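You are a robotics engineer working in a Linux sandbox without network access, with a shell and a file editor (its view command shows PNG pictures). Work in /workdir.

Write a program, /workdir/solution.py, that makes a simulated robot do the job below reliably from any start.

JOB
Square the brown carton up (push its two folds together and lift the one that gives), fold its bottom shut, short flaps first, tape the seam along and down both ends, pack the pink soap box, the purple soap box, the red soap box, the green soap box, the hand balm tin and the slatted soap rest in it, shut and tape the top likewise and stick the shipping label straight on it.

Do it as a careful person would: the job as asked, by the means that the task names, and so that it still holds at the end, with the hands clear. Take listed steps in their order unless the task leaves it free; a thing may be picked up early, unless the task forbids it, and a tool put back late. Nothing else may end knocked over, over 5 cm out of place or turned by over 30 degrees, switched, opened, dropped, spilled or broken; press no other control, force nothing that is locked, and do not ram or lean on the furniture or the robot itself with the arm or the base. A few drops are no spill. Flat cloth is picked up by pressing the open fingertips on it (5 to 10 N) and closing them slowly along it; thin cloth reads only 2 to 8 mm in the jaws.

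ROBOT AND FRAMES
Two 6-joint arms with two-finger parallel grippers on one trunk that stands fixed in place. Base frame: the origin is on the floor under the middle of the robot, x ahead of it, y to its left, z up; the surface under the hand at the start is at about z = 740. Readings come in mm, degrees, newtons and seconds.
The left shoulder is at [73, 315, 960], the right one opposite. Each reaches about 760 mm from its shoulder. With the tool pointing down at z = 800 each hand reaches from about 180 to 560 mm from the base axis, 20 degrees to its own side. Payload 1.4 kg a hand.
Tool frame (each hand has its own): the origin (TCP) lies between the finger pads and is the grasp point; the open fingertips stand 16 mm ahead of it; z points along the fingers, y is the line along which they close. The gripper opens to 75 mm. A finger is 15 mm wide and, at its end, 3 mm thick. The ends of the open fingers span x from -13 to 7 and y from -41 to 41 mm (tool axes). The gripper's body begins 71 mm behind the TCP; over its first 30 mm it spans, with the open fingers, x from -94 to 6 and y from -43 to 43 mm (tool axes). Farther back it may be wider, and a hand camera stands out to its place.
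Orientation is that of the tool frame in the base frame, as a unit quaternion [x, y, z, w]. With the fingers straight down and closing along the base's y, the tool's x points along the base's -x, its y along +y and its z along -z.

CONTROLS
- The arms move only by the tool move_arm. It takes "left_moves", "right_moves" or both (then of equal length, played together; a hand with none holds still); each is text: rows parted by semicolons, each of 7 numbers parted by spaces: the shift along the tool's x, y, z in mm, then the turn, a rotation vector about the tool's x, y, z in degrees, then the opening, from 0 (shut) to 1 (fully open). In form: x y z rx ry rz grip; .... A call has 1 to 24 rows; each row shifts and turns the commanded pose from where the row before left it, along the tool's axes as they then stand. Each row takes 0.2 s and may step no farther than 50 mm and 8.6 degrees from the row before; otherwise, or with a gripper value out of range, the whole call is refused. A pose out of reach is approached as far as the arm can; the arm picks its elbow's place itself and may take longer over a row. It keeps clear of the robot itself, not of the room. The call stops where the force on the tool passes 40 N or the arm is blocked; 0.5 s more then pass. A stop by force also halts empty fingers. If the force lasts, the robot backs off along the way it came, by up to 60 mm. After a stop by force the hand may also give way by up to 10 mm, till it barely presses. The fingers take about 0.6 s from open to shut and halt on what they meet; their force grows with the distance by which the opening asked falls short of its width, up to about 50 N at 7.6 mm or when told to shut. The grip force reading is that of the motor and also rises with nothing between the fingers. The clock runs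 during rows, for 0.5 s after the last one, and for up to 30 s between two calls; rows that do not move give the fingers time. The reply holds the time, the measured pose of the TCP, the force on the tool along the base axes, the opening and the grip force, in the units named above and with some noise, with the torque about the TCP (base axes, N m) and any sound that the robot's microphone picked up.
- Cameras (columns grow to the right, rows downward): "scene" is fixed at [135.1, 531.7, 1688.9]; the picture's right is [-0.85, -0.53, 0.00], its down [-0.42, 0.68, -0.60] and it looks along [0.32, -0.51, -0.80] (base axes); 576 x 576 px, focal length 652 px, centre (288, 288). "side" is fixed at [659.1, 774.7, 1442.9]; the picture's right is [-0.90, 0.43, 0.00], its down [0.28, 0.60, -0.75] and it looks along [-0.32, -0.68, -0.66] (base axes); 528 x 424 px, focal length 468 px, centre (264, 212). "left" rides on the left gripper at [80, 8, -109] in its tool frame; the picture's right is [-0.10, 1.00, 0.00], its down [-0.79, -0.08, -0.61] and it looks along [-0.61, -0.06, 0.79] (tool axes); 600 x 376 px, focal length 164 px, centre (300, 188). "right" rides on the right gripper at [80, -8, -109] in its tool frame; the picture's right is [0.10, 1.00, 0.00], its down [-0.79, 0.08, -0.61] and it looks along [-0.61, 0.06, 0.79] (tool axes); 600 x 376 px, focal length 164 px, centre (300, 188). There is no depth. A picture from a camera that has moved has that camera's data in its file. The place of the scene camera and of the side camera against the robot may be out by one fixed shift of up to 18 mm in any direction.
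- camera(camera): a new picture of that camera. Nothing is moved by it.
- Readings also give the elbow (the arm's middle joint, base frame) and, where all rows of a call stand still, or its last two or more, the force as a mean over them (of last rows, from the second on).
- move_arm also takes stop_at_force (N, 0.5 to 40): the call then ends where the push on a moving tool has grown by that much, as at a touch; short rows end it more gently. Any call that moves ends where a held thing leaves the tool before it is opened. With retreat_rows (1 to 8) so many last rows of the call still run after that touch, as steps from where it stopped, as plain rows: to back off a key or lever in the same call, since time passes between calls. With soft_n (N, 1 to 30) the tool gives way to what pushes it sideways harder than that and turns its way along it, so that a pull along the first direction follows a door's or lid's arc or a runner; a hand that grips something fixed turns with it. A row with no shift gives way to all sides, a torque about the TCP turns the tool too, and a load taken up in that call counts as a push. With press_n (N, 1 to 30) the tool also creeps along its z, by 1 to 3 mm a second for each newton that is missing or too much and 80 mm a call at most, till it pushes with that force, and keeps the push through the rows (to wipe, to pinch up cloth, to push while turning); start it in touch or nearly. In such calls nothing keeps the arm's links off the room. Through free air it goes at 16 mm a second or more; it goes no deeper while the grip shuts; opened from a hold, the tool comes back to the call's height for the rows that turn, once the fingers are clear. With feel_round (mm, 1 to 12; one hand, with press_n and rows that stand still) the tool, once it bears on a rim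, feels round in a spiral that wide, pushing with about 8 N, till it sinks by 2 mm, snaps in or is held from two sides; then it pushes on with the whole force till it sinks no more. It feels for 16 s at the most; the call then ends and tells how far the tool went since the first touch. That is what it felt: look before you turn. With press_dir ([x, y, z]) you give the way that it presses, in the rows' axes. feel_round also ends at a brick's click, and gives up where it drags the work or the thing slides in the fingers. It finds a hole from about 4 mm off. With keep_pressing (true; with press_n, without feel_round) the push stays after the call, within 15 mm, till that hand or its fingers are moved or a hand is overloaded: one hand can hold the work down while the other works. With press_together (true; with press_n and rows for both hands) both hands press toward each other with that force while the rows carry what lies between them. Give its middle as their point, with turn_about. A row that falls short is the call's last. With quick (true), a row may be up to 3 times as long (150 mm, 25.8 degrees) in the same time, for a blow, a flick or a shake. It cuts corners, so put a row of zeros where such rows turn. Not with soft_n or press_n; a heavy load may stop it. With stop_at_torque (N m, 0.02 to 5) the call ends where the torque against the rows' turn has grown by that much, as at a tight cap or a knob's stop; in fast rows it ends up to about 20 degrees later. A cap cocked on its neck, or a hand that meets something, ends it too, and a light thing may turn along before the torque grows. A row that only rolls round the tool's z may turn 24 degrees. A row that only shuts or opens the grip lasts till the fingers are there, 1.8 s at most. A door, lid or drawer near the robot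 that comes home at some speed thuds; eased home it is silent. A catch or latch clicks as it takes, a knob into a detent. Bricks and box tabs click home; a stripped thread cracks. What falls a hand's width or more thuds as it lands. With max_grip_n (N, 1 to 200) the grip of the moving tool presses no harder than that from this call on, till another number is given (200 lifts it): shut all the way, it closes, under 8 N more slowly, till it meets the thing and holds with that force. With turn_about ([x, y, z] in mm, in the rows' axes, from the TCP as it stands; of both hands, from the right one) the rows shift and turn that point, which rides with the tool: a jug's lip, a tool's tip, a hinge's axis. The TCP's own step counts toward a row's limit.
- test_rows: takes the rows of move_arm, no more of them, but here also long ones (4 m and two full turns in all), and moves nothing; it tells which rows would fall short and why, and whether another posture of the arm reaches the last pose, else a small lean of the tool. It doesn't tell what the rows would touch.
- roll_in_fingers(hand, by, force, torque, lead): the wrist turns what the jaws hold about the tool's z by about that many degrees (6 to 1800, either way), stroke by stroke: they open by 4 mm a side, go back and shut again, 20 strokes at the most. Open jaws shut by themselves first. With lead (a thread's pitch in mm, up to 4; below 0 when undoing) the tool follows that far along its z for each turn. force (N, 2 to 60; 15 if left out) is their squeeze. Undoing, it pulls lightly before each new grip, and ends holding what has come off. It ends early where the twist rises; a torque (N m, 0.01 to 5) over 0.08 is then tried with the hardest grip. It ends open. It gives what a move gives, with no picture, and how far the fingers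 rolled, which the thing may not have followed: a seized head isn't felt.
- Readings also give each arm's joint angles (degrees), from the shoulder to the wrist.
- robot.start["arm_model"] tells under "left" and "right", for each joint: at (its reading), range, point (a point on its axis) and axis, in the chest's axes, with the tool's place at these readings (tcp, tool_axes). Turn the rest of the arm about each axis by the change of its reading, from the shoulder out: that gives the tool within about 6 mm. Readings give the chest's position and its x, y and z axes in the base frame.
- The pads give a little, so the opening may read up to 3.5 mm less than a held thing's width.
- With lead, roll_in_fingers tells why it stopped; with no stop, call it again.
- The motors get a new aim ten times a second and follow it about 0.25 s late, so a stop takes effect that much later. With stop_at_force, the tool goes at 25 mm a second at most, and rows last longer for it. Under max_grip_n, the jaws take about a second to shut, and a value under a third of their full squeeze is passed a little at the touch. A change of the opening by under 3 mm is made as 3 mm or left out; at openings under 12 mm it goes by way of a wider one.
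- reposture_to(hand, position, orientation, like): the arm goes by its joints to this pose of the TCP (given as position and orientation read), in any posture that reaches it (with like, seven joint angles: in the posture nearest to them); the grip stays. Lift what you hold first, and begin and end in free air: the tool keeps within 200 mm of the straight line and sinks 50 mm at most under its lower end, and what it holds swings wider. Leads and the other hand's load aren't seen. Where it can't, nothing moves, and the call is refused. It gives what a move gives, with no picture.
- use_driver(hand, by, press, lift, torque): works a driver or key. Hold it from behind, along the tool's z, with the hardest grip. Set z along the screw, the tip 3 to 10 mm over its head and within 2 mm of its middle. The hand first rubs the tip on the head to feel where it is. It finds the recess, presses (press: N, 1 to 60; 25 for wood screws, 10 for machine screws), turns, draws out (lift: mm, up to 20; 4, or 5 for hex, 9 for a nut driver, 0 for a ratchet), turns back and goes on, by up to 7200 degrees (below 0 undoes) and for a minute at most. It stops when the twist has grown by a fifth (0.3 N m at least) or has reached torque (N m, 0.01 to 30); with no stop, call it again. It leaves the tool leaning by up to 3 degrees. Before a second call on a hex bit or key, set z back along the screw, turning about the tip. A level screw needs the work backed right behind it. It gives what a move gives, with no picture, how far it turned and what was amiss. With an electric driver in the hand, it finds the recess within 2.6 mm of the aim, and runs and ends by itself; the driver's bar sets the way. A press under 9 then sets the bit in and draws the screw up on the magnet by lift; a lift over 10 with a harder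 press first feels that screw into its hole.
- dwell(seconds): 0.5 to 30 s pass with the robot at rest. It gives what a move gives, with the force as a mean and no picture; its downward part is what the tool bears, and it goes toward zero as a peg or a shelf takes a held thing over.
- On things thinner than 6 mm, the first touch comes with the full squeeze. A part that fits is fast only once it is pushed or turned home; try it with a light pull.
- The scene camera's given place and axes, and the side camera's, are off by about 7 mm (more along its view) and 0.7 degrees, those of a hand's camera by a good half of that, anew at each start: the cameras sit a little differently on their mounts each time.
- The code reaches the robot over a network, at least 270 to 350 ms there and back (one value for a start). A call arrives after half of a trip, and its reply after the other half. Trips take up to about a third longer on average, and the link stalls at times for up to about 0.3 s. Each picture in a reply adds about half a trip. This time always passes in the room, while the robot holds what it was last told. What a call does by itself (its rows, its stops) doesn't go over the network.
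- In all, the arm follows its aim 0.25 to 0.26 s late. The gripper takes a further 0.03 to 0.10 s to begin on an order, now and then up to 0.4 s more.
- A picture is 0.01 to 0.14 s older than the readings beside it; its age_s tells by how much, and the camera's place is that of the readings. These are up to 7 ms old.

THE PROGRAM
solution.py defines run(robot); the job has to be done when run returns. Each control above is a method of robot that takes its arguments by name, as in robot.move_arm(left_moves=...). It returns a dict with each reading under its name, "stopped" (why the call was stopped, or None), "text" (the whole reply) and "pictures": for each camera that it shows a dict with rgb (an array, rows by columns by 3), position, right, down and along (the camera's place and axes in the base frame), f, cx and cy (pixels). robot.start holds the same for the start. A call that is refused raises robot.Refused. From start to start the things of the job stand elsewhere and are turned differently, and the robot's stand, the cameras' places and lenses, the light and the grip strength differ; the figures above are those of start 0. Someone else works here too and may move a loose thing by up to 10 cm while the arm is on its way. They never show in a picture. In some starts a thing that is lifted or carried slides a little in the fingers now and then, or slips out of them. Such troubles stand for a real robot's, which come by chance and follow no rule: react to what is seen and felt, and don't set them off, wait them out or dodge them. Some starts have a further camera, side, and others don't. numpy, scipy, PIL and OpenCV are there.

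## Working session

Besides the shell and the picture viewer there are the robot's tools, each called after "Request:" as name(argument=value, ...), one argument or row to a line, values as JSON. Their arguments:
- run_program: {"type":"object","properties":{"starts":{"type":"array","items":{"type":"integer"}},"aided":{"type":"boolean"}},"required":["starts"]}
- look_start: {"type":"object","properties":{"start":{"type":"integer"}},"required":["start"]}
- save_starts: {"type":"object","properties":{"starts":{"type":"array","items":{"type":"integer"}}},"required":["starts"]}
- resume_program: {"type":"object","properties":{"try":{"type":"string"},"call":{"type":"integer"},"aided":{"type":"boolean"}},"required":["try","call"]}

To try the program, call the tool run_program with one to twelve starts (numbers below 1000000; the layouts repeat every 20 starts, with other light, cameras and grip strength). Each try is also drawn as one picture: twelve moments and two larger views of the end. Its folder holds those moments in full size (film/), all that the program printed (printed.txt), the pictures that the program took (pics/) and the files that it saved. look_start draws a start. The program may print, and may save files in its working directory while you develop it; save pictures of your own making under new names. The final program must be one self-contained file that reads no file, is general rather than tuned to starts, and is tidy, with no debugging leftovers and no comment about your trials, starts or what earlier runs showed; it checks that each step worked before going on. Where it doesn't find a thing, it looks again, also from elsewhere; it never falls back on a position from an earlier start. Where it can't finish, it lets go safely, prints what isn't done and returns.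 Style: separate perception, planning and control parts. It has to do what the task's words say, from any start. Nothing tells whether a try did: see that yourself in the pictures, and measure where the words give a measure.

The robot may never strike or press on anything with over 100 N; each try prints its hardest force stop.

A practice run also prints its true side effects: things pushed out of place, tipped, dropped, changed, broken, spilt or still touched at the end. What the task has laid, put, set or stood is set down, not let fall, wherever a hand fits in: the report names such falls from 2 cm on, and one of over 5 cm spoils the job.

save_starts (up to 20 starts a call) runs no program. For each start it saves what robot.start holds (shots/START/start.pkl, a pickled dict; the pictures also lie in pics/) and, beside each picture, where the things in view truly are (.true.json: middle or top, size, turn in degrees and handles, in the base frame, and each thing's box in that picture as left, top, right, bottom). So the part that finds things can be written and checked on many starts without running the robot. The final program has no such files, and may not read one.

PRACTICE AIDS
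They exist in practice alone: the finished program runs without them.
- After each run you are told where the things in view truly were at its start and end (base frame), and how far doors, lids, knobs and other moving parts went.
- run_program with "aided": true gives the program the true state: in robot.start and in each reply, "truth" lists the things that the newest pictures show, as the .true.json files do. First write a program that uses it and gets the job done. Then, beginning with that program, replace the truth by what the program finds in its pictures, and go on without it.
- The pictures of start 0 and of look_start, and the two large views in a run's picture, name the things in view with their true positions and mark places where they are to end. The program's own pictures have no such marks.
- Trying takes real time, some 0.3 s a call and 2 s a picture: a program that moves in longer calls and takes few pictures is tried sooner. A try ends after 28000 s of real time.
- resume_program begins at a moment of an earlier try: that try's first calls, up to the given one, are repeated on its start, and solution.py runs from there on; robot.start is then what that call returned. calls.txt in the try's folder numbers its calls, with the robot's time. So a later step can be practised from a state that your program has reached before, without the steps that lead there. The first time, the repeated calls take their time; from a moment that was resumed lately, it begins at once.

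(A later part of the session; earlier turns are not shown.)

```bash
cd /workdir; wc lib1.py old/* old/src1/*; cat lib1.py
```

```text
    296    1174   19451 lib1.py
      3       9     195 old/base1.py
    128     624    7785 old/dev.py
     29      70    1781 old/exp.py
     34     114    1914 old/quarter1.py
     15      65     932 old/short1.py
      0       0       0 old/src1
     25      50    1133 old/tumble1.py
     90     237    2142 old/src1/a_geometry.py
    109     689    4839 old/src1/b_arm.py
     81     342    3333 old/src1/c_control.py
    296    1174   19451 old/src1/lib1.py
     58     290    3576 old/src1/y_dev.py
   1164    4838   66532 total
def stand(C):
    """level frame on the table under a standing carton; x across the seam"""
    return upright((*C.p[:2],740),wrap(heading(C.R[:,1])-90,180))
def yaw_turn(b,W0,W1,top=261):
    best=[]
    for h in HANDS:
      for k in (1,-1):
        for turn in (wrap(W1.yaw-W0.yaw),wrap(W1.yaw-W0.yaw+180)):
          for fin in (90,-90):
            for tilt in (-30,-15,0,15,30):
                L=tip_pose(vec(k*81.7,0,top-35),rot(X,tilt)@rot(Z,fin)@DOWN)
                way=[upright(W0.p+(W1.p-W0.p)*t+Z*up,W0.yaw+turn*t)@L for t,up in ((0,55),(0,0),(0,15),(.33,15),(.66,15),(1,15),(1,0),(1,55))]
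                best.append((round(min(joint_margin(h,P) for P in way)-abs(turn)/20-abs(tilt)/10,1),h,k,turn,fin,tilt,way))
    best.sort(key=lambda r:-r[0]); log("opts",[r[:6] for r in best[:4]])
    h,way=best[0][1],best[0][-1]
    b.go(h,[way[0].shifted(Z*20),way[1]],50); b.grip(h,0); b.go(h,way[2:7],step=20); b.grip(h,40); b.go(h,way[7])
def long_T(W,h,a,r,hz,F=0,lean=45):
    s=SIDE[h]; R=W.R@rot(Z,-90)@rot(Y,-(s>0)*14*(90-a)/90)@rot(X,-s*lean)@rot(Z,-s*90)@DOWN
    out=vec(s*cos(a),0,sin(a)); along=vec(-s*sin(a),0,cos(a))
    pt=W.apply(vec(s*81.7,0,hz)+r*along+3.5*out)
    return under_load(h,Pose(pt-R@vec(7,0,16),R),(-F*(W.R@out),pt))
def fold_long(b,W,hz):
    b.move({h:long_T(W,h,-50,110,hz) for h in HANDS},{h:50 for h in HANDS})
    b.move({h:long_T(W,h,-30,60,hz) for h in HANDS})
    b.move({h:[long_T(W,h,a,52,hz,F=max(0,min(a,50))/10) for a in np.arange(0,91,15.)]+[long_T(W,h,92,52,hz,F=7)] for h in HANDS},step=15); b.carton('l1')
    b.move({h:[long_T(W,h,a,52,hz) for a in (80,60,40,20)]+[long_T(W,h,-20,110,hz)] for h in HANDS},step=20)
GUN_COM=vec(124,10,0); ROLLER=vec(232,-32,0)
def gun_aim(G,T,*loads): return under_load('right',G@T,(4.8*Z,G.apply(GUN_COM)),*loads)
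NAT=Pose((20,0,-4),DOWN); FLIP=Pose((45,0,-4),rot(Y,-25)@np.diag([1.,-1,-1]))
def gun_truth(b,c='scene',name=None):
    b.picture(c,name); t=b.truth.get('red tape gun'); log('   gun',t and {k:t[k] for k in('centre','yaw','tilt','handles')}); return t
def take_gun(b,G,T):
    P=G@T; b.go('right',[P.shifted(Z*150),P.shifted(Z*60)],65); b.go('right',P,step=20); b.grip('right',0)
    b.go('right',[gun_aim(G,T),gun_aim(G.shifted(Z*30),T),gun_aim(G.shifted(Z*110),T)],step=25)
def lay_gun(b,G,T):
    b.go('right',[gun_aim(G.shifted(Z*110),T),gun_aim(G.shifted(Z*15),T)]); b.go('right',[gun_aim(G,T),G@T],step=7); b.grip('right',65); b.go('right',(G@T).shifted(Z*110))
OUTLINE=np.array([(7,0,16)]+[(-13-81*t,0,16-71*t) for t in np.linspace(0,1,40)])
def flap_push(V,h,half,hz,a,lean,tau,r=54,ahead=0,gap=0):
    """V: y toward the left flap. Hand pose that holds flap at angle a"""
    s=SIDE[h]; R=V.R@rot(Y,-ahead)@rot(X,-s*lean)@rot(Z,-s*90)@DOWN
    out=V.R@vec(0,s*cos(a),sin(a)); along=V.R@vec(0,-s*sin(a),cos(a))
    pts=(OUTLINE-(-3,0,16))@R.T; rad=pts@along+r
    i=np.argmin(np.where(rad<=81,pts@out,1e9))
    tip=V(0,s*half,hz)+r*along+(3.5+gap-pts[i]@out)*out
    F=tau*1000*np.interp(a,(0,15,22,45),(0,1,1,.7))/rad[i]
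    return under_load(h,Pose(tip-R@vec(-3,0,16),R),(-F*out,tip+pts[i]))
def fold_short(b,W,hz,top):
    lean=lambda a:np.interp(a,(25,60,120,160),(12,30,30,12))
    T=lambda h,a,tau=.35,**k:flap_push(W,h,111.7,hz,a,lean(a),tau,ahead=np.interp(a,(20,60),(10,0)),**k)
    b.move({h:T(h,0,gap=35).shifted(Z*15) for h in HANDS},{h:50 for h in HANDS})
    b.move({h:T(h,0,gap=20) for h in HANDS})
    b.move({h:[T(h,a) for a in np.arange(0,41,5.)] for h in HANDS},step=10); b.carton('s40')
    b.move({h:[T(h,a) for a in np.linspace(50,top,9)] for h in HANDS},step=15); b.carton('s1')
    b.move({h:[T(h,a,0) for a in np.linspace(top-15,45,5)]+[T(h,20,0,gap=20).shifted(Z*50)] for h in HANDS},step=25)
def fold_long(b,W,hz):
    V=W@upright((0,0,0),-90)
    lean=lambda a:np.interp(a,(20,60),(27,45))
    T=lambda h,a,tau=.48,**k:flap_push(V,h,81.7,hz,a,lean(a),tau,ahead=(h=='left')*np.interp(a,(20,80),(16,0)),**k)
    b.move({h:T(h,0,gap=45).shifted(Z*20) for h in HANDS},{h:50 for h in HANDS})
    b.move({h:T(h,0,gap=28) for h in HANDS})
    for A in (np.arange(-5,21,5.),np.arange(25,41,5.),np.arange(50,91,10.)):
        b.move({h:[T(h,a) for a in A] for h in HANDS},step=10); b.carton(f'l{A[-1]:.0f}')
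    b.move({h:[T(h,a,0) for a in (75,55,35)]+[T(h,20,0,gap=40)] for h in HANDS},step=25)
def clear(b): b.move({h:tip_pose(vec(330,SIDE[h]*220,1040),rot(Y,-15)@DOWN) for h in HANDS})
def flap_angle(V,h,half,hz,pose):
    p=V.inv().apply(pose.apply(OUTLINE)); u,v=half-SIDE[h]*p[:,1],p[:,2]-hz; rad=np.hypot(u,v)
    ang=np.degrees(np.arctan2(u,v)+np.arcsin(3.5/rad)); ok=rad<=max(81,rad.min()); i=np.argmax(np.where(ok,ang,-999))
    return ang[i],rad[i]
def flap_pose(V,h,half,hz,a,lean,F,r=56,ahead=0,gap=0):
    s=SIDE[h]; R=V.R@rot(Y,-ahead)@rot(X,-s*lean)@rot(Z,-s*90)@DOWN
    out=V.R@vec(0,s*cos(a),sin(a)); along=V.R@vec(0,-s*sin(a),cos(a))
    pts=(OUTLINE-(-3,0,16))@R.T; rad=pts@along+r
    i=np.argmin(np.where(rad<=81,pts@out,1e9))
    tip=V(0,s*half,hz)+r*along+(3.5+gap-pts[i]@out)*out
    return under_load(h,Pose(tip-R@vec(-3,0,16),R),(-F*out,tip+pts[i]))
def fold_pair(b,V,half,hz,top,lean,ahead,Fmax=13):
    T=lambda h,a,F=0,**k:flap_pose(V,h,half,hz,a,lean(a),F,ahead=ahead(h,a),**k)
    b.move({h:T(h,0,gap=45).shifted(Z*15) for h in HANDS},{h:50 for h in HANDS})
    b.move({h:T(h,0,gap=22) for h in HANDS})
    a,F=0,3
    for i in range(20):
        goal=min(a+(14 if a<45 else 22),top)
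        b.move({h:[T(h,(a+goal)/2,F),T(h,goal,F)] for h in HANDS},step=15)
        m=np.array([flap_angle(V,h,half,hz,b.pose(h)) for h in HANDS]); a=m[:,0].mean()
        log(f'goal {goal:.0f} F {F:.1f} meas',m.ravel()); b.carton()
        F=np.clip(F+.4*np.radians(goal-a)*m[:,1].mean(),0,Fmax)
        if a>top-4 or (F>=Fmax and a>top-15): break
    return T
def fold_long(b,W,hz):
    T=fold_pair(b,W@upright((0,0,0),-90),81.7,hz,100,lambda a:np.interp(a,(20,60),(27,45)),lambda h,a:(h=='left')*np.interp(a,(20,80),(16,0)))
    b.move({h:[T(h,a) for a in (75,55,35)]+[T(h,20,gap=40)] for h in HANDS},step=25)
def fold_pair(b,V,half,hz,angles,lean,ahead,r=62,most=42):
    T=lambda h,a,**k:flap_pose(V,h,half,hz,a,lean(a),0,r=r,ahead=ahead(h,a),**k)
    b.move({h:T(h,0,gap=45).shifted(Z*15) for h in HANDS},{h:50 for h in HANDS})
    b.move({h:T(h,0,gap=22) for h in HANDS})
    lead={h:np.zeros(3) for h in HANDS}; last=0
    tip=lambda P:P(-8,0,16)
    for a in angles:
        lead={h:rot(V.R[:,0],SIDE[h]*(a-last))@lead[h] for h in HANDS}
        b.move({h:[T(h,x).shifted(lead[h]) for x in np.linspace(last,a,3)[1:]] for h in HANDS},step=15); last=a
        m=np.array([flap_angle(V,h,half,hz,b.pose(h)) for h in HANDS])
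        log(f'goal {a:.0f} meas',m.ravel(),*[V.R.T@lead[h] for h in HANDS]); b.carton()
        for h in HANDS:
            lead[h]=lead[h]+(tip(T(h,a))-tip(b.pose(h)))
            lead[h]*=min(1,most/np.linalg.norm(lead[h]))
    return T
def fold_long(b,W,hz):
    T=fold_pair(b,W@upright((0,0,0),-90),81.7,hz,(15,27,35,42,55,70,85,97),lambda a:np.interp(a,(30,65),(27,45)),lambda h,a:(h=='left')*np.interp(a,(20,80),(16,0)))
    b.move({h:[T(h,a) for a in (75,55,35)]+[T(h,20,gap=40)] for h in HANDS},step=25)
def gun_at(W,y,z,lam,x=0):
    R=W.R@rot(X,-lam)@np.c_[-Z,-Y,-X]
    return Pose(W(x,y,z)-R@ROLLER,R)
def hold_both(W,z,F=0,y=55,lean=30,roll=0):
    R=W.R@rot(X,-lean)@rot(Z,-90)@DOWN; p=W(0,y,z)
    return under_load('left',Pose(p-R@vec(7,0,16),R),(-F*Z,p))
def hold_side(W,z,F=0,y=0):
    R=W.R@rot(Y,40)@rot(Z,-90-90)@DOWN; p=W(58,y,z)
    return under_load('left',Pose(p-R@vec(7,0,16),R),(-F*Z,p))
def roller(b,W): return W.inv().apply((b.pose('right')@FLIP.inv()).apply(ROLLER))
def hold_side(W,z,F=0,y=0):
    R=W.R@rot(Y,35)@rot(X,-10)@rot(Z,-90)@DOWN; p=W(58,y,z)
    return under_load('left',Pose(p-R@vec(7,0,16),R),(-F*Z,p))
def restore(b,run,n=None):
    import glob
    F=open(glob.glob(f'/workdir/runs/{run:03d}_*')[0]+'/rec.pkl','rb')
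    while True:
        try: r=pickle.load(F)
        except EOFError: break
        if n and r['n']>n: break
        b.aim={h:Pose(*r['aim'][h]) for h in HANDS}
def gun_true(b,W):
    t=b.all.get('red tape gun')
    if not t: return ''
    G=b.pose('right')@FLIP.inv(); h=vec(*t['handles'][0]); d=vec(*t['centre'])-h
    R=Rotation.align_vectors([unit(d),G.R[:,2]],[unit(vec(94.3,17.2,0)),Z],weights=[100,1])[0].as_matrix()
    L=W.inv()@Pose(h,R); Lr=W.inv()@G
    lam=lambda L:np.degrees(np.arctan2(-L.R[1,0],-L.R[2,0]))
    return f"true roller {L.apply(ROLLER)} blade {L(205,-5,0)[1:]} roll {L(125,21,0)[1:]} lam {lam(L):.0f} (read {lam(Lr):.0f})"
FLIP=Pose((45,0,-4),rot(Y,-15)@np.diag([1.,-1,-1]))
def fold_pair(b,V,half,hz,angles,lean,ahead,r=62,most=45,opening=50):
    T=lambda h,a,**k:flap_pose(V,h,half,hz,a,lean(a),0,r=r,ahead=ahead(h,a),**k)
    b.move({h:T(h,0,gap=45).shifted(Z*15) for h in HANDS},{h:opening for h in HANDS})
    b.move({h:T(h,0,gap=22) for h in HANDS})
    lead={h:np.zeros(3) for h in HANDS}; last=0
    tip=lambda P:P(-8,0,16)
    for a in angles:
      for again in range(3):
        lead={h:rot(V.R[:,0],SIDE[h]*(a-last))@lead[h] for h in HANDS}
        b.move({h:[T(h,x).shifted(lead[h]) for x in np.linspace(last,a,3)[1:]] for h in HANDS},step=15); last=a
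        m=np.array([flap_angle(V,h,half,hz,b.pose(h)) for h in HANDS])
        log(f'goal {a:.0f} meas',m.ravel(),*[V.R.T@lead[h] for h in HANDS]); b.carton()
        for h in HANDS:
            lead[h]=lead[h]+(tip(T(h,a))-tip(b.pose(h)))*(1 if a<45 else .7)
            lead[h]*=min(1,most/np.linalg.norm(lead[h]))
        if m[:,0].mean()>a-4 or not 30<a<50: break
    return T
def fold_long(b,W,hz):
    T=fold_pair(b,W@upright((0,0,0),-90),81.7,hz,(15,27,34,42,55,70,85,97),lambda a:np.interp(a,(30,65),(29,45)),lambda h,a:(h=='left')*np.interp(a,(20,80),(20,10)))
    b.dwell(8)
    b.move({h:[T(h,a) for a in (75,55,40)]+[T(h,30,gap=35)] for h in HANDS},step=25)
def unskew(b,*hands):
    for h in hands or HANDS:
        if np.linalg.norm(b.aim[h].p-b.pose(h).p)>4: b.resync(h)
def yaw_turn(b,W0,W1,top=261,y=35,tilt=-35):
    h='left'; turn=wrap(W1.yaw-W0.yaw)
    L=tip_pose(vec(-81.7,y,top-33),rot(X,tilt)@rot(Z,-90)@DOWN)
    way=[upright(W0.p+(W1.p-W0.p)*t+Z*up,W0.yaw+turn*t)@L for t,up in ((0,50),(0,0),(0,15),(.33,15),(.66,15),(1,15),(1,0),(1,50))]
    log('yaw margin',min(joint_margin(h,P) for P in way))
    b.go(h,[way[0].shifted(Z*20),way[1]],50); b.grip(h,0); b.go(h,way[2:7],step=20); b.grip(h,40); b.go(h,way[7])
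def quarter(b,W,z0,z1,far,goal,F=11,tag='q'):
    """W on the table under the grip point; x = squeeze axis. z0,z1 grip heights; turn top toward -y"""
    half=83.4
    def H(h,t,up,out=0,F=0):
        s=SIDE[h]; th=90*t; V=upright(W.p+(goal.p-W.p)*t,W.yaw+(goal.yaw-W.yaw)*t)
        z=z0*cos(th)+z1*sin(th)+up
        if h=='right': R=V.R@rot(X,th-50)@rot(Y,45)@np.c_[-Z,Y,X]; lead=vec(7,0,16)
        else: R=V.R@rot(Z,180)@rot(X,35)@rot(Y,45)@np.c_[-Z,Y,X]@rot(Z,-70); lead=min((vec(x,y,16) for x in (7,-13) for y in (3,-3)),key=lambda c:(R@c)@V.R[:,0])
        pt=V(s*(half+out),0,z)
        return under_load(h,Pose(pt-R@lead,R),(-s*F*V.R[:,0],pt))
    def both(L,**k): return b.move({h:[f(h) for f in L] for h in HANDS},**k)
    def st(n,t,up):
        log(n,'F',*[W.R.T@b.force(h) for h in HANDS],'err',*[W.R.T@(b.tip(h)-H(h,t,up)(0,0,16)) for h in HANDS]); C=b.carton(tag+n); C and log('      axes',C.R[:,0]*10,C.R[:,1]*10)
    both([lambda h:H(h,0,110,50),lambda h:H(h,0,0,25)],openings={'left':0,'right':65}); b.resync(*HANDS)
    both([lambda h:H(h,0,0),lambda h:H(h,0,0,0,F)],step=10); st('0',0,0)
    both([lambda h:H(h,0,25,0,F)],step=7); st('1',0,25)
    up=lambda t:np.interp(t,(0,.2,.8,1),(25,40,40,25))
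    both([(lambda h,t=t:H(h,t,up(t),0,F)) for t in np.linspace(0,.5,7)[1:]],step=20); st('2',.5,40)
    both([(lambda h,t=t:H(h,t,up(t),0,F)) for t in np.linspace(.5,1,7)[1:]],step=20); st('3',1,25)
    both([lambda h:H(h,1,0,0,F)],step=7); st('4',1,0)
    both([lambda h:H(h,1,0,3),lambda h:H(h,1,0,25)],step=10); both([lambda h:H(h,1,60,50)]); st('5',1,60)
def turn_plans(W0,W1,top,hands=HANDS,up=12):
    out=[]
    for h in hands:
      for k in (1,-1):
        for turn in (wrap(W1.yaw-W0.yaw),wrap(W1.yaw-W0.yaw+180)):
          for fin in (1,-1):
            for tilt in (0,20,35):
                L=tip_pose(vec(k*81.7,-fin*tilt,top-33),rot(Z,fin*90)@rot(Y,-tilt)@DOWN)
                way=[upright(W0.p+(W1.p-W0.p)*t+Z*u,W0.yaw+turn*t)@L for t,u in ((0,50),(0,0),(0,up),(.33,up),(.66,up),(1,up),(1,0),(1,50))]
                out.append((round(min(25,min(joint_margin(h,P) for P in way))-abs(turn)/20-tilt/20,1),h,k,round(turn),fin,tilt,way))
    return sorted(out,key=lambda r:-r[0])
def yaw_turn(b,W0,W1,top,**k):
    best=turn_plans(W0,W1,top,**k); log('opts',[r[:6] for r in best[:3]])
    h,way=best[0][1],best[0][-1]
    b.go(h,[way[0].shifted(Z*20),way[1]],50); b.grip(h,0,max_grip_n=200); b.go(h,way[2:7],step=20); b.grip(h,40); b.go(h,way[7])
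GOODS=[('pink soap box',22),('purple soap box',22),('red soap box',22),('green soap box',22),('hand balm tin',18),('slatted soap rest',14)]
def pack_one(b,W,name,depth,k,floor):
    t=b.all[name]; c=vec(*t['centre']); H=t['size'][2]; wid=min(t['size'][:2]); ax=t['yaw']+(0 if 'rest' in name else 90)
    opts=[]
    for lean in (22,26,30):
        for a in ((ax,ax+180) if 'tin' not in name else range(-90,91,15)):
            R=rot(Z,a)@rot(Y,-lean)@DOWN; off=0 if 'tin' in name else 10
            P=tip_pose(c+rot(Z,a)@vec(off,0,H/2-depth+2),R)
            opts.append((min(20,*[joint_margin('left',P.shifted(Z*d)) for d in (0,60)])+lean/2-abs(wrap(a))/100,lean,P))
    m,lean,P=max(opts,key=lambda o:o[0]); log(name,m,lean)
    y=np.interp(lean,(22,30),(43,55))
    Q=lambda z:tip_pose(W(0,k*y,floor+H-depth+2+z),W.R@rot(Y,-np.interp(z+floor,(60,195),(0,20)))@rot(Z,k*90)@rot(Y,-lean)@DOWN)
    b.go('left',[P.shifted(Z*90),P.shifted(Z*40),P],75,step=25)
    w=b.grip('left',0,max_grip_n=10); log('  grip',w,b.reading['left_gripper_force'])
    hi=200-floor
    over=Q(hi); mid=P.shifted(Z*200).toward(over,.3)
    b.go('left',[P.shifted(Z*50),mid,over]); b.picture('left',name[:3]+'0')
    b.go('left',[Q(z) for z in np.linspace(hi,12,6)[1:]],step=25); b.picture('left',name[:3]+'1'); log('  F',b.force('left'),b.width('left'))
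    b.go('left',Q(1),step=6); log('  F',b.force('left'),b.width('left'))
    b.grip('left',wid+12); b.go('left',[Q(z) for z in np.linspace(0,hi,6)[1:]],step=30)
    b.picture('left',name[:3]+'2'); C=b.carton(name[:3]+'s'); t=b.all[name]; log('  at',W.inv().apply(t['centre']),t['yaw'],t['tilt'])
    return floor+H
FIXED=[(Pose((400,0,690)),(1200,2400,100)),(Pose((20,0,865)),(220,760,60)),(Pose((0,0,1200)),(60,60,700))]
def clearance(hand,q,opening,boxes,other,held=()):
    P=arm_chain(hand,q)[0]; balls=arm_balls(hand,P,opening)
    if len(held): balls=np.vstack([balls,np.c_[P.apply(held[:,:3]),held[:,3]]])
    return min(min(box_gap(balls,c,s) for c,s in boxes),ball_gap(balls,other)-15)
def route(hand,a,b,opening,boxes,other,held=(),want=22):
    q0,q1=joints_for(hand,a),joints_for(hand,b); gap=lambda q:clearance(hand,q,opening,boxes,other,held)
    g0,g1=gap(q0),gap(q1); rng=np.random.default_rng(0); best=None
    for trial in range(300):
        n=0 if trial==0 else 1 if trial<80 else 2
        vias=[np.clip(q0+(q1-q0)*t+rng.normal(size=6)*(12,14,14,14,8,8)*min(1.5,.4+trial/40),JOINT_LOW+5,JOINT_HIGH-5) for t in np.sort(rng.uniform(0,1,n))]
        knots=[q0,*vias,q1]
        qs=np.vstack([np.linspace(u,v,int(np.abs((v-u)*(1.5,1.5,1,1,1,.7)).max()/6)+2)[1:] for u,v in zip(knots,knots[1:])])
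        worst=0
        for i in rng.permutation(len(qs)):
            need=min(want,g0-1+4*(i+1),g1-1+4*(len(qs)-1-i)); worst=min(worst,gap(qs[i])-need)
            if best and worst<best[0]: break
        if not best or worst>best[0]: best=worst,qs
        if worst==0: break
    if best[0]<0 or trial: log(f'   route {hand} trials {trial} short {best[0]:.0f} ends {g0:.0f} {g1:.0f}')
    return [arm_chain(hand,q)[0] for q in best[1][:-1]]+[b]
def travel(b,hand,goal,boxes,opening=None,held=(),then=(),**k):
    o=HANDS[1-HANDS.index(hand)]
    way=route(hand,b.aim[hand],goal,max(opening or 0,b.opening[hand]),FIXED+list(boxes),arm_balls(o,b.aim[o],b.opening[o]),held)
    return b.go(hand,way+list(then),opening,step=48,turn=8.5,**k)
def carton_box(W,top): return (W@Pose((0,0,top/2)),(168,228,top))
def pack_one(b,W,name,depth,k,floor):
    t=b.all[name]; c=vec(*t['centre']); H=t['size'][2]; wid=min(t['size'][:2]); ax=t['yaw']+(0 if 'rest' in name else 90)
    opts=[]; boxes=[carton_box(W,185),(upright((460,296,760),8),(330,170,44))]
    for lean in (22,26,30):
        for a in ((ax,ax+180) if 'tin' not in name else range(-90,91,15)):
            R=rot(Z,a)@rot(Y,-lean)@DOWN; off=0 if 'tin' in name else 10
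            P=tip_pose(c+rot(Z,a)@vec(off,0,H/2-depth+2),R)
            opts.append((min(20,*[joint_margin('left',P.shifted(Z*d)) for d in (0,60)])+lean/2-abs(wrap(a))/100,lean,P))
    m,lean,P=max(opts,key=lambda o:o[0]); log(name,m,lean,box_gap(arm_balls('left',P,75),*boxes[0]))
    y=np.interp(lean,(22,30),(43,55))
    Q=lambda z:tip_pose(W(-3,k*y,floor+H-depth+2+z),W.R@rot(Y,-np.interp(z+floor,(0,40,70,195),(7,3,3,20)))@rot(Z,k*90)@rot(Y,-lean)@DOWN)
    travel(b,'left',P.shifted(Z*60),boxes,75); b.go('left',P,step=25)
    w=b.grip('left',0,max_grip_n=10); log('  grip',w,b.reading['left_gripper_force'])
    hi=212-floor
    b.go('left',P.shifted(Z*60)); travel(b,'left',Q(hi),boxes,held=np.array([(x,y,10-x*.55,17) for x in (-18,10,32) for y in (-12,12)])); b.picture('left',name[:3]+'0')
    b.go('left',[Q(z) for z in np.linspace(hi,12,6)[1:]],step=25); b.picture('left',name[:3]+'1'); log('  F',b.force('left'),b.width('left'))
    b.go('left',Q(2),step=6); log('  F',b.force('left'),b.width('left'))
    b.grip('left',wid+12); b.go('left',[Q(z) for z in np.linspace(0,hi,6)[1:]],step=30)
    b.picture('left',name[:3]+'2'); C=b.carton(name[:3]+'s'); t=b.all[name]; log('  at',W.inv().apply(t['centre']),t['yaw'],t['tilt'])
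    return floor+H
def twist_pose(W,hz,side,end,a,tilt,r=45,y=70):
    F=W@Pose((side*81.7,0,hz),rot(Y,-side*a))
    return F@tip_pose(vec(0,end*y,r),rot(Z,-end*90)@rot(Y,-tilt)@DOWN)
def flap_touch(V,s,half,hz,a,R,r=62,gap=0,x=0):
    out=V.R@vec(0,s*cos(a),sin(a)); along=V.R@vec(0,-s*sin(a),cos(a))
    pts=(OUTLINE-(-3,0,16))@R.T; rad=pts@along+r
    i=np.argmin(np.where(rad<=81,pts@out,1e9))
    return Pose(V(x,s*half,hz)+r*along+(3.5+gap-pts[i]@out)*out-R@vec(-3,0,16),R)
def press_pair(b,T,angles,axis,measure,most=35,first=0):
    lead={h:np.zeros(3) for h in HANDS}; last=first
    tip=lambda P:P(-3,0,16)
    for a in angles:
        lead={h:rot(axis,SIDE[h]*(a-last))@lead[h] for h in HANDS}
        b.move({h:[T(h,x).shifted(lead[h]) for x in np.linspace(last,a,3)[1:]] for h in HANDS},step=15); last=a
        log(f'goal {a:.0f} meas',np.array([measure(h) for h in HANDS]).ravel(),*lead.values()); b.carton()
        for h in HANDS:
            lead[h]=lead[h]+(tip(T(h,a))-tip(b.pose(h)))*(1 if a<45 else .7)
            lead[h]*=min(1,most/np.linalg.norm(lead[h]))
    return lead
OUTLINE=np.array([(7,0,16)]+[(np.interp(z,(-55,-52,-46,-36,-25,-12,2,16),(-94,-76,-58,-41,-29,-21,-16,-13)),0,z) for z in np.linspace(16,-55,40)])
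def pinch(L,tilt,fin=1,d=18,skew=0):
    R=rot(Y,tilt)@rot(Z,skew)@rot(X,fin*90)@TOOL_AT_ZERO
    return L@Pose(vec(-57+d,0,0)-R@vec(-3,0,16),R)wc: old/src1: Is a directory
```

```bash
cd /workdir; showrun(){ f=$(ls -d runs/$1_*|head -1)/solution.py; echo "=== $1"; awk '/^def run\(robot\)/{p=1} p' $f; }; showrun 014; echo ==== tumble; cat old/tumble1.py
```

```text
=== 014
def run(robot):
    b=DevArms(robot)
    C=upright((388,60,740),2); Q=C.R; W=50
    off={'left':vec(0,0,16),'right':vec(0,-W/2,16)}
    def T(h,y,z,R,F=(0,0,0)): return under_load(h,Pose(C(0,y,z)-R@off[h],R),Q@vec(*F),C(0,y,z))
    L=lambda *a:T('left',*a); Rt=lambda *a:T('right',*a)
    tip=lambda h:C.inv().apply(b.pose(h).apply(off[h]))
    lean=lambda a: Q@rot(X,a)@DOWN
    Rl,Rr=lean(-15),lean(18)
    b.move({'left':[L(120,100,Rl),L(120,15,Rl)],'right':[Rt(-282,100,Rr),Rt(-282,15,Rr)]},{'left':0,'right':W})
    b.go('left',L(120,-10,Rl),stop_at_force=4); zl=tip('left')[2]
    b.go('right',Rt(-282,-10,Rr),stop_at_force=4); zr=tip('right')[2]
    def tips(): log('   tips',[tip(h)-[0,0,z] for h,z in(('left',zl),('right',zr))],b.force('left'),b.force('right'),b.width('right'))
    b.move({'left':L(120,zl+3,Rl),'right':Rt(-282,zr+5,Rr)}); b.resync(*HANDS); b.verbose=False
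    b.move({'left':L(105,zl+3,Rl),'right':Rt(-285,zr+5,Rr)}); tips()
    Rl=lean(-30); hl,hr=3,5
    b.move({'left':[L(105,zl+hl,Rl),L(101,zl+hl,Rl)],'right':[Rt(-283,zr+hr,Rr),Rt(-280,zr+hr,Rr)]}); tips()
    for F,dz in ((10,0),(20,0),(28,0),(28,15),(28,30)):
        b.move({'left':L(102-F*.25,zl+hl,Rl,[0,-F,0]),'right':Rt(-278+F*.25,zr+hr+dz,Rr,[0,F,F*dz/380])},step=8); tips(); b.see()
    y0=-115
    for phi,F in ((20,10),(30,5),(45,3),(60,3)):
        b.move({'left':L(101-F*.25,zl+hl,Rl,[0,-F,0]),'right':Rt(y0-160*cos(phi),zr+hr+160*sin(phi)-phi/5,Rr,[0,F,0])},step=10); tips()
        b.see(f's{phi}')
    F=2
    for phi,sh in ((60,0),(70,50),(80,100),(92,100)):
        b.move({'left':L(101-sh,zl+14,Rl,[0,-F,0]),'right':Rt(y0-sh-160*cos(phi),zr+hr+160*sin(phi)-14,Rr,[0,F,0 if phi<90 else -5])},step=10); tips()
        b.see(f't{phi}')
    b.go('left',[L(101-sh+50,zl+25,Rl),L(101-sh+150,120,lean(-20))],step=20); tips(); b.see('w')
    V=lambda p,F=(0,0,0):Rt(y0-sh-160*cos(p),zr+hr+160*sin(p)-14,Rr,F)
    for p in (105,120,130,140):
        b.go('right',V(p,(0,0,-4)),step=10); tips(); b.see(f'v{p}')
    b.go('right',[V(p).shifted(vec(0,0,6)) for p in (130,120,110,100,90)]+[V(90).shifted(vec(0,0,60))],step=15); b.see('e0'); b.dwell(5); b.see('e1')
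==== tumble
def tumble(b,C,goal,far=131):
    h='right'; Q=rot(Z,wrap(heading(C.R[:,1])-90)); py=-15; p0=28
    R0=rot(Y,p0)@rot(Z,38)@rot(X,-90)@TOOL_AT_ZERO
    tip0=C.p+Q@vec(-131+38,py,70)
    P0=tip_pose(tip0,Q@R0)
    back=-Q@X*55
    b.go(h,[P0.shifted(back+Z*60),P0.shifted(back)],60); b.go(h,P0,step=15); b.picture(h,'h0')
    b.grip(h,0); b.carton('t0')
    def way(t,z):
        x=tip0[0]+(goal[0]+82-tip0[0])*t
        return tip_pose(vec(x,tip0[1]+(goal[1]+py-tip0[1])*t,z),rot(Y,(90-p0)*t)@R0)
    z1=740+far+131-38
    for i,(t,z) in enumerate(((.2,tip0[2]+50),(.5,z1+30),(1,z1+75))):
        P=way(t,z)
        if t==1: P=P.shifted(-X*70)
        b.go(h,P,step=20); b.carton(f't{i+1}')
    for i,(dx,dz) in enumerate(((-70,60),(-50,50),(-25,30),(0,3))):
        b.go(h,way(1,z1+dz).shifted(X*dx),step=15); b.carton(f'u{i}')
    b.grip(h,40); b.carton('u4')
    b.go(h,b.aim[h].shifted(vec(0,-40,50))); return b.carton('u5')
def run(robot):
    b=DevArms(robot)
    b.move({'right':tip_pose(vec(330,-230,980),DOWN),'left':tip_pose(vec(300,300,950),DOWN)})
    C=b.carton('a') or upright((389,-54,823.5),0)
    tumble(b,C,(370,0))
```

```bash
cd /workdir; showrun(){ f=$(ls -d runs/$1_*|head -1)/solution.py; echo "=== $1"; awk '/^def run\(robot\)/{p=1} p' $f; }; for r in 048 049 053 055 056 057 059 061; do showrun $r; done
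```

```text
=== 048
def run(robot):
    b=DevArms(robot); b.verbose=False
    W=upright((417.4,-35,740),70.1); W1=upright((400,0,740),75)
    quarter(b,W,125,113.4,0,W1,F=8)
=== 049
def run(robot):
    b=DevArms(robot); b.verbose=False; restore(b,48)
    W=upright((380.9,16.6,740),77)@Pose((0,16,0)); W1=upright((400,0,740),75)
    quarter(b,W,113.4,70,0,W1,F=8); clear(b)
    C=b.carton('a'); W=stand(C) if C else W1
    W=upright(W.p,W.yaw%180)
    yaw_turn(b,W,upright((375,10,740),-3),top=184.5); clear(b); b.carton('b'); 
    b.go('left',tip_pose(vec(400,280,960),rot(Y,-20)@DOWN),75); b.picture('left','l1'); b.picture('scene','s1')
    for k,t in b.all.items():
        if 'carton' not in k: log(k,t)
=== 053
def run(robot):
    b=DevArms(robot); b.verbose=False
    W=upright((375.7,-2.5,740),-30.6); hz=100.5; boxes=[carton_box(W,185)]
    def R(h,a,ahead=None):
        if h=='left': return W.R@rot(Y,-(ahead or np.interp(a,(30,90),(25,15))))@rot(Z,90)@rot(Y,np.interp(a,(20,70),(30,41)))@DOWN
        return W.R@rot(Z,90)@rot(Y,-np.interp(a,(25,90),(20,50)))@DOWN
    T=lambda h,a,**k:flap_touch(W,SIDE[h],111.7,hz,a,R(h,a),r=66 if h=='left' else 62,**k)
    for h in HANDS: travel(b,h,T(h,0,gap=40).shifted(Z*15),boxes,20 if h=='left' else 30)
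    b.move({h:T(h,0,gap=18) for h in HANDS})
    lead=press_pair(b,T,(15,27,40,55,72,90),W.R[:,0],lambda h:flap_angle(W,h,111.7,hz,b.pose(h)))
    b.picture('side','d0')
    def bar(y,z,x=-15,F=5):
        Rb=R('left',90,12); return under_load('left',Pose(W(x,y,z)-Rb@vec(-13,0,16),Rb),(-F*Z,W(x,0,z)))
    b.move({'right':T('right',93,x=40).shifted(lead['right']),'left':bar(30,107,F=4)},step=15); b.carton('b0')
    b.go('left',[bar(-20,109,F=3),bar(-45,109,F=3),bar(-45,104)],step=15); b.carton('b1'); b.picture('side','d1')
    P=b.aim['right']
    b.go('right',[P.shifted(W.R@vec(0,-25,30)),P.shifted(W.R@vec(0,-70,100))],step=25); b.carton('b2'); log('bar',W.inv().apply(b.pose('left')(-13,0,16)),b.force('left'))
    Q=lambda a,**k:twist_pose(W,104.5,1,-1,a,40,**k)
    b.go('right',[Q(0).shifted(W.R@vec(0,-45,45)),Q(0)],45,step=25); b.picture('right','r0'); b.grip('right',0,max_grip_n=200)
    for a in (15,30,45):
        b.go('right',Q(a),turn=5); b.carton(f't{a}'); log(W.R.T@b.force('right'),b.width('right'),rotvec(b.pose('right').R@b.aim['right'].R.T))
    b.picture('side','d2')
    b.go('left',[bar(-45,125,F=0),bar(-20,200,x=-30,F=0)],step=25); b.carton('u')
    for a in (55,65):
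        b.go('right',Q(a),turn=5); b.carton(f't{a}'); log(W.R.T@b.force('right'),b.width('right'),rotvec(b.pose('right').R@b.aim['right'].R.T))
    b.dwell(5); b.go('right',Q(35)); b.grip('right',25); b.go('right',b.aim['right']@Pose((0,0,-70))); b.carton('v'); b.picture('side','d3')
=== 055
def run(robot):
    b=DevArms(robot); b.verbose=False; restore(b,53,15); b.opening={'left':0,'right':30}
    W=upright((375.7,-2.5,740),-30.6); hz=100.5
    def bar(y,z,lean,x=-15,F=3,F2=0):
        Rb=W.R@rot(Y,-12)@rot(Z,90)@rot(Y,lean)@DOWN; return under_load('left',Pose(W(x,y,z)-Rb@vec(-13,0,16),Rb),(-F*Z,W(x,y,z)),(-F2*Z,W(x,y+106,z)))
    def st(n):
        b.carton(n); log('   bar',W.inv().apply(b.pose('left')(-13,0,16)),W.R.T@b.force('left'),'R',W.R.T@b.force('right'),b.width('right'),rotvec(b.pose('right').R@b.aim['right'].R.T))
    b.move({'right':b.aim['right'].shifted(W.R@vec(25,0,0)),'left':bar(45,106,28,x=-5,F=4)},step=15); st('b0')
    b.go('left',[bar(20,110,28,F=0),bar(-50,112,30,F=0),bar(-50,104,32)],step=15); st('b1')
    b.go('left',bar(-50,102,38,F=4,F2=4),turn=4); st('b1b')
    P=b.aim['right']
    b.go('right',[P.shifted(W.R@vec(0,-25,30)),P.shifted(W.R@vec(0,-70,100))],step=25); st('b2')
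    Q=lambda a,**k:twist_pose(W,104.5,1,-1,a,40,**k)
    b.go('right',[Q(0).shifted(W.R@vec(0,-45,45)),Q(0)],45,step=25); b.picture('right','r0'); b.grip('right',0,max_grip_n=200)
    for a in (15,30,45):
        b.go('right',Q(a),turn=5); st(f't{a}')
    b.go('left',[bar(-50,125,35,F=0),bar(-20,200,30,x=-30,F=0)],step=25); st('u')
    for a in (55,60):
        b.go('right',Q(a),turn=5); st(f't{a}')
    b.dwell(5); b.go('right',Q(35)); b.grip('right',25); b.go('right',b.aim['right']@Pose((0,0,-70))); b.carton('v')
=== 056
def run(robot):
    b=DevArms(robot); b.verbose=False
    W=upright((380.2,-1,740),-28.7); hz=104.5; B=upright((415,-25,740),70); boxes=[carton_box(W,185)]
    def st(n):
        b.carton(n); log('   L',b.force('left'),b.width('left'),rotvec(b.pose('left').R@b.aim['left'].R.T))
    b.go('right',b.aim['right'].shifted(vec(-20,-60,60))); travel(b,'right',tip_pose(vec(330,-280,1000),rot(Y,-15)@DOWN),boxes)
    Q=lambda V,a=0:twist_pose(V,hz,-1,1,a,30,y=35)
    travel(b,'left',Q(W).shifted(Z*55),boxes,45); b.go('left',Q(W),step=25); b.grip('left',0,max_grip_n=200); st('p')
    b.go('left',[Q(W.toward(B,t)).shifted(Z*2) for t in np.linspace(0,1,9)[1:]]+[Q(B)],step=20,turn=5); st('y')
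    for a in (10,20,30,40,55):
        b.go('left',Q(B,a),turn=5); st(f't{a}')
    b.dwell(3); b.go('left',Q(B,30)); b.grip('left',20); b.go('left',b.aim['left']@Pose((0,0,-70))); st('v')
=== 057
def run(robot):
    b=DevArms(robot); b.verbose=False
    W=upright((426.9,-26.6,740),65.4); hz=104.5; V=W@upright((0,0,0),-90); boxes=[carton_box(W,185)]
    R=lambda h,a:V.R@rot(Y,-(h=='left')*np.interp(a,(20,80),(20,10)))@rot(X,-SIDE[h]*np.interp(a,(30,65),(29,45)))@rot(Z,-SIDE[h]*90)@DOWN
    T=lambda h,a,**k:flap_touch(V,SIDE[h],81.7,hz,a,R(h,a),r=64,**k)
    for h in HANDS: travel(b,h,T(h,15,gap=40).shifted(Z*15),boxes,50)
    b.move({h:T(h,15,gap=10) for h in HANDS})
    press_pair(b,T,(25,35,45,57,70,83,94),V.R[:,0],lambda h:flap_angle(V,h,81.7,hz,b.pose(h)),first=15)
    b.dwell(8); log(b.force('left'),b.force('right'))
    b.move({h:[T(h,a) for a in (75,55,40)]+[T(h,30,gap=35)] for h in HANDS},step=25); C=b.carton('c'); W=stand(C) if C else W
    G1=upright((353,-284,780),-85); top=108; boxes=[carton_box(W,165)]
    b.go('left',b.aim['left'].shifted(vec(-20,50,60)))
    travel(b,'right',(G1@FLIP).shifted(Z*90),boxes,65); b.go('right',G1@FLIP,step=20); b.grip('right',0)
    b.go('right',[gun_aim(G1.shifted(Z*z),FLIP) for z in (0,30,110)],step=25)
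    up=gun_at(W,-140,top-20,10,x=-190); mid=G1.shifted(Z*170).toward(up,.4)
    b.go('right',[gun_aim(G,FLIP) for G in (G1.shifted(Z*170),mid,up)],step=30)
    b.go('left',hold_both(W,top+90),68)
    b.go('left',[hold_both(W,top+50),hold_both(W,top+25,10),hold_both(W,top,18)],step=10); b.carton('h')
    b.go('left',hold_both(W,top,24),35); b.grip('left',35)
    b.go('right',[gun_aim(G,FLIP) for G in (gun_at(W,-155,top-55,5,x=-130),gun_at(W,-155,top-48,0))],step=30); C=b.carton('g3'); log('read',roller(b,W),gun_true(b,stand(C) if C else W))
=== 059
def run(robot):
    b=DevArms(robot); b.verbose=False; restore(b,57); b.opening={'left':35,'right':0}
    W=upright((426.9,-26.5,740),65.4); top=108
    def GA(y,z,lam,fy=0,fz=0,x=0):
        G=gun_at(W,y,z+7,lam,x); return gun_aim(G,FLIP,(W.R@vec(0,fy,fz),G.apply(ROLLER)))
    def st(n,*more):
        b.picture('scene',n); log(f'[{b.n}]',n,'read',roller(b,W),'F',W.R.T@b.force('right'),gun_true(b,W)[:32])
        for c in more: b.picture(c,n+c[0])
    b.go('right',GA(-150,top-42,0),step=8); b.go('right',GA(-127.5,top-42,0),step=8); st('t1')
    b.go('right',GA(-127.5,top-42,0,6.5),step=8); st('t2')
    for d in (38,33,28,23): b.go('right',GA(-127.5,top-d,0,6,2),step=8); log(d,roller(b,W))
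    b.go('right',[GA(-127.5,top-15,0,5,2),GA(-127.5,top-3,0,2.5,2)],step=8); st('t3')
    b.go('right',[GA(-126,top+8,0,1.2,2),GA(-120,top+18,0,1,2)],step=8)
    b.go('right',[GA(-112,top+16,0,1,0),GA(-105,top+14,0,1.5,-5)],step=8)
    b.go('right',GA(-30,top+14,3,1.5,-8),step=10)
    b.go('left',[hold_both(W,top),hold_both(W,top+30)],step=15)
    b.go('left',[hold_side(W,top+30,y=30)],0); b.go('left',[hold_side(W,top,y=30),hold_side(W,top,22,y=30)],step=10)
    b.go('right',GA(100,top+14,42,1.5,-8),step=12); st('t8')
    b.go('right',[GA(125,top+14,42,1.5,-5)],step=8); st('t9')
    b.go('right',[GA(140,top+10,42,1,-3)],step=8); st('ta')
    b.go('right',[GA(143,top-10,44,0,-2)],step=8); st('tb')
    b.go('right',GA(140,top-20,45,-4,-2),step=8); st('tc')
    for d in (30,38,44,50): b.go('right',GA(140,top-d,46,-5,-2),step=8); st(f'd{d}')
    b.go('right',GA(138,top-46,34,-4),step=8,turn=4); st('tf')
    b.go('right',[GA(175,top-45,25),GA(170,top+10,10,x=-190)]); st('tg')
    b.go('left',[hold_side(W,top,y=30),hold_side(W,top+60,y=30,),hold_side(W,top+60,y=30).shifted(vec(-80,120,40))]); b.picture('left','l0')
    G1=upright((354,-282,780),-85)
    up=gun_at(W,0,top+20,0,x=-230); mid=G1.shifted(Z*170).toward(up,.4)
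    b.go('right',[gun_aim(G,FLIP) for G in (up,mid,G1.shifted(Z*170))],step=30)
    lay_gun(b,G1,FLIP); t=gun_truth(b,name='g1')
    G=upright(t['handles'][0],t['yaw']) if t else G1
    take=(G@NAT).shifted(Z*110); log(joints_for('right',take),joints_for('right',b.aim['right']))
    b.go('right',tip_pose(vec(330,-260,1000),rot(Y,-15)@DOWN)); C=b.carton('a',more=('side',))
    travel(b,'right',take,[carton_box(W,110)],65); b.picture('right','n0'); b.go('right',G@NAT,step=20); b.grip('right',0)
    G0=upright((403,-332,780),-5)
    b.go('right',[gun_aim(G.shifted(Z*z),NAT) for z in (0,30,110)],step=25)
    b.go('right',[gun_aim(G.toward(G0,t).shifted(Z*110),NAT) for t in (.33,.66,1)],step=25)
    lay_gun(b,G0,NAT); gun_truth(b,name='g0'); b.picture('right','n1')
    b.go('right',tip_pose(vec(380,-440,950),rot(Y,-30)@DOWN)); b.picture('right','n2'); b.picture('scene','n3'); log(b.all.get('shipping label'),b.all.get('label feeder'))
=== 061
def run(robot):
    b=DevArms(robot); b.verbose=False; restore(b,60); b.opening={'left':0,'right':0}
    W=upright((429.5,-23.5,740),65.9); top=108
    M=upright((436,-39,848),46); boxes=[carton_box(W,110)]
    def st(n,*more):
        b.picture('scene',n); t=b.truth.get('shipping label',{}); log(f'[{b.n}]',n,'F',b.force('left'),b.force('right'),b.width('right'),[t.get(k) for k in('centre','yaw','tilt','foot_top_z')])
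        for c in more: b.picture(c,n+c[0])
    def P(u,z,F=0,v=0):
        R=rot(Z,-60)@rot(Y,-25)@DOWN; p=M(u,v,z)
        return under_load('left',Pose(p-R@vec(7,0,16),R),(-F*Z,p))
    travel(b,'left',P(35,50),boxes,0); b.go('left',[P(35,0),P(35,0,8)],step=10); st('a','right')
    b.grip('right',14); st('b','right')
    A=b.aim['right']
    b.go('right',A.shifted(M.R@vec(-15,0,3)),step=5); st('c','right')
    b.go('right',A.shifted(M.R@vec(-40,0,10)),step=5); st('d','right')
    b.go('right',A.shifted(M.R@vec(-90,0,50)),step=20); st('e','right')
    b.go('left',[P(35,0),P(35,30)],step=15); st('f','left','right')
    b.go('left',[P(0,30),P(0,0),P(0,0,8),P(0,0),P(0,20),P(-40,20),P(-40,0),P(-40,0,8),P(-40,0),P(-40,60)],step=15); st('g','left','right')
```

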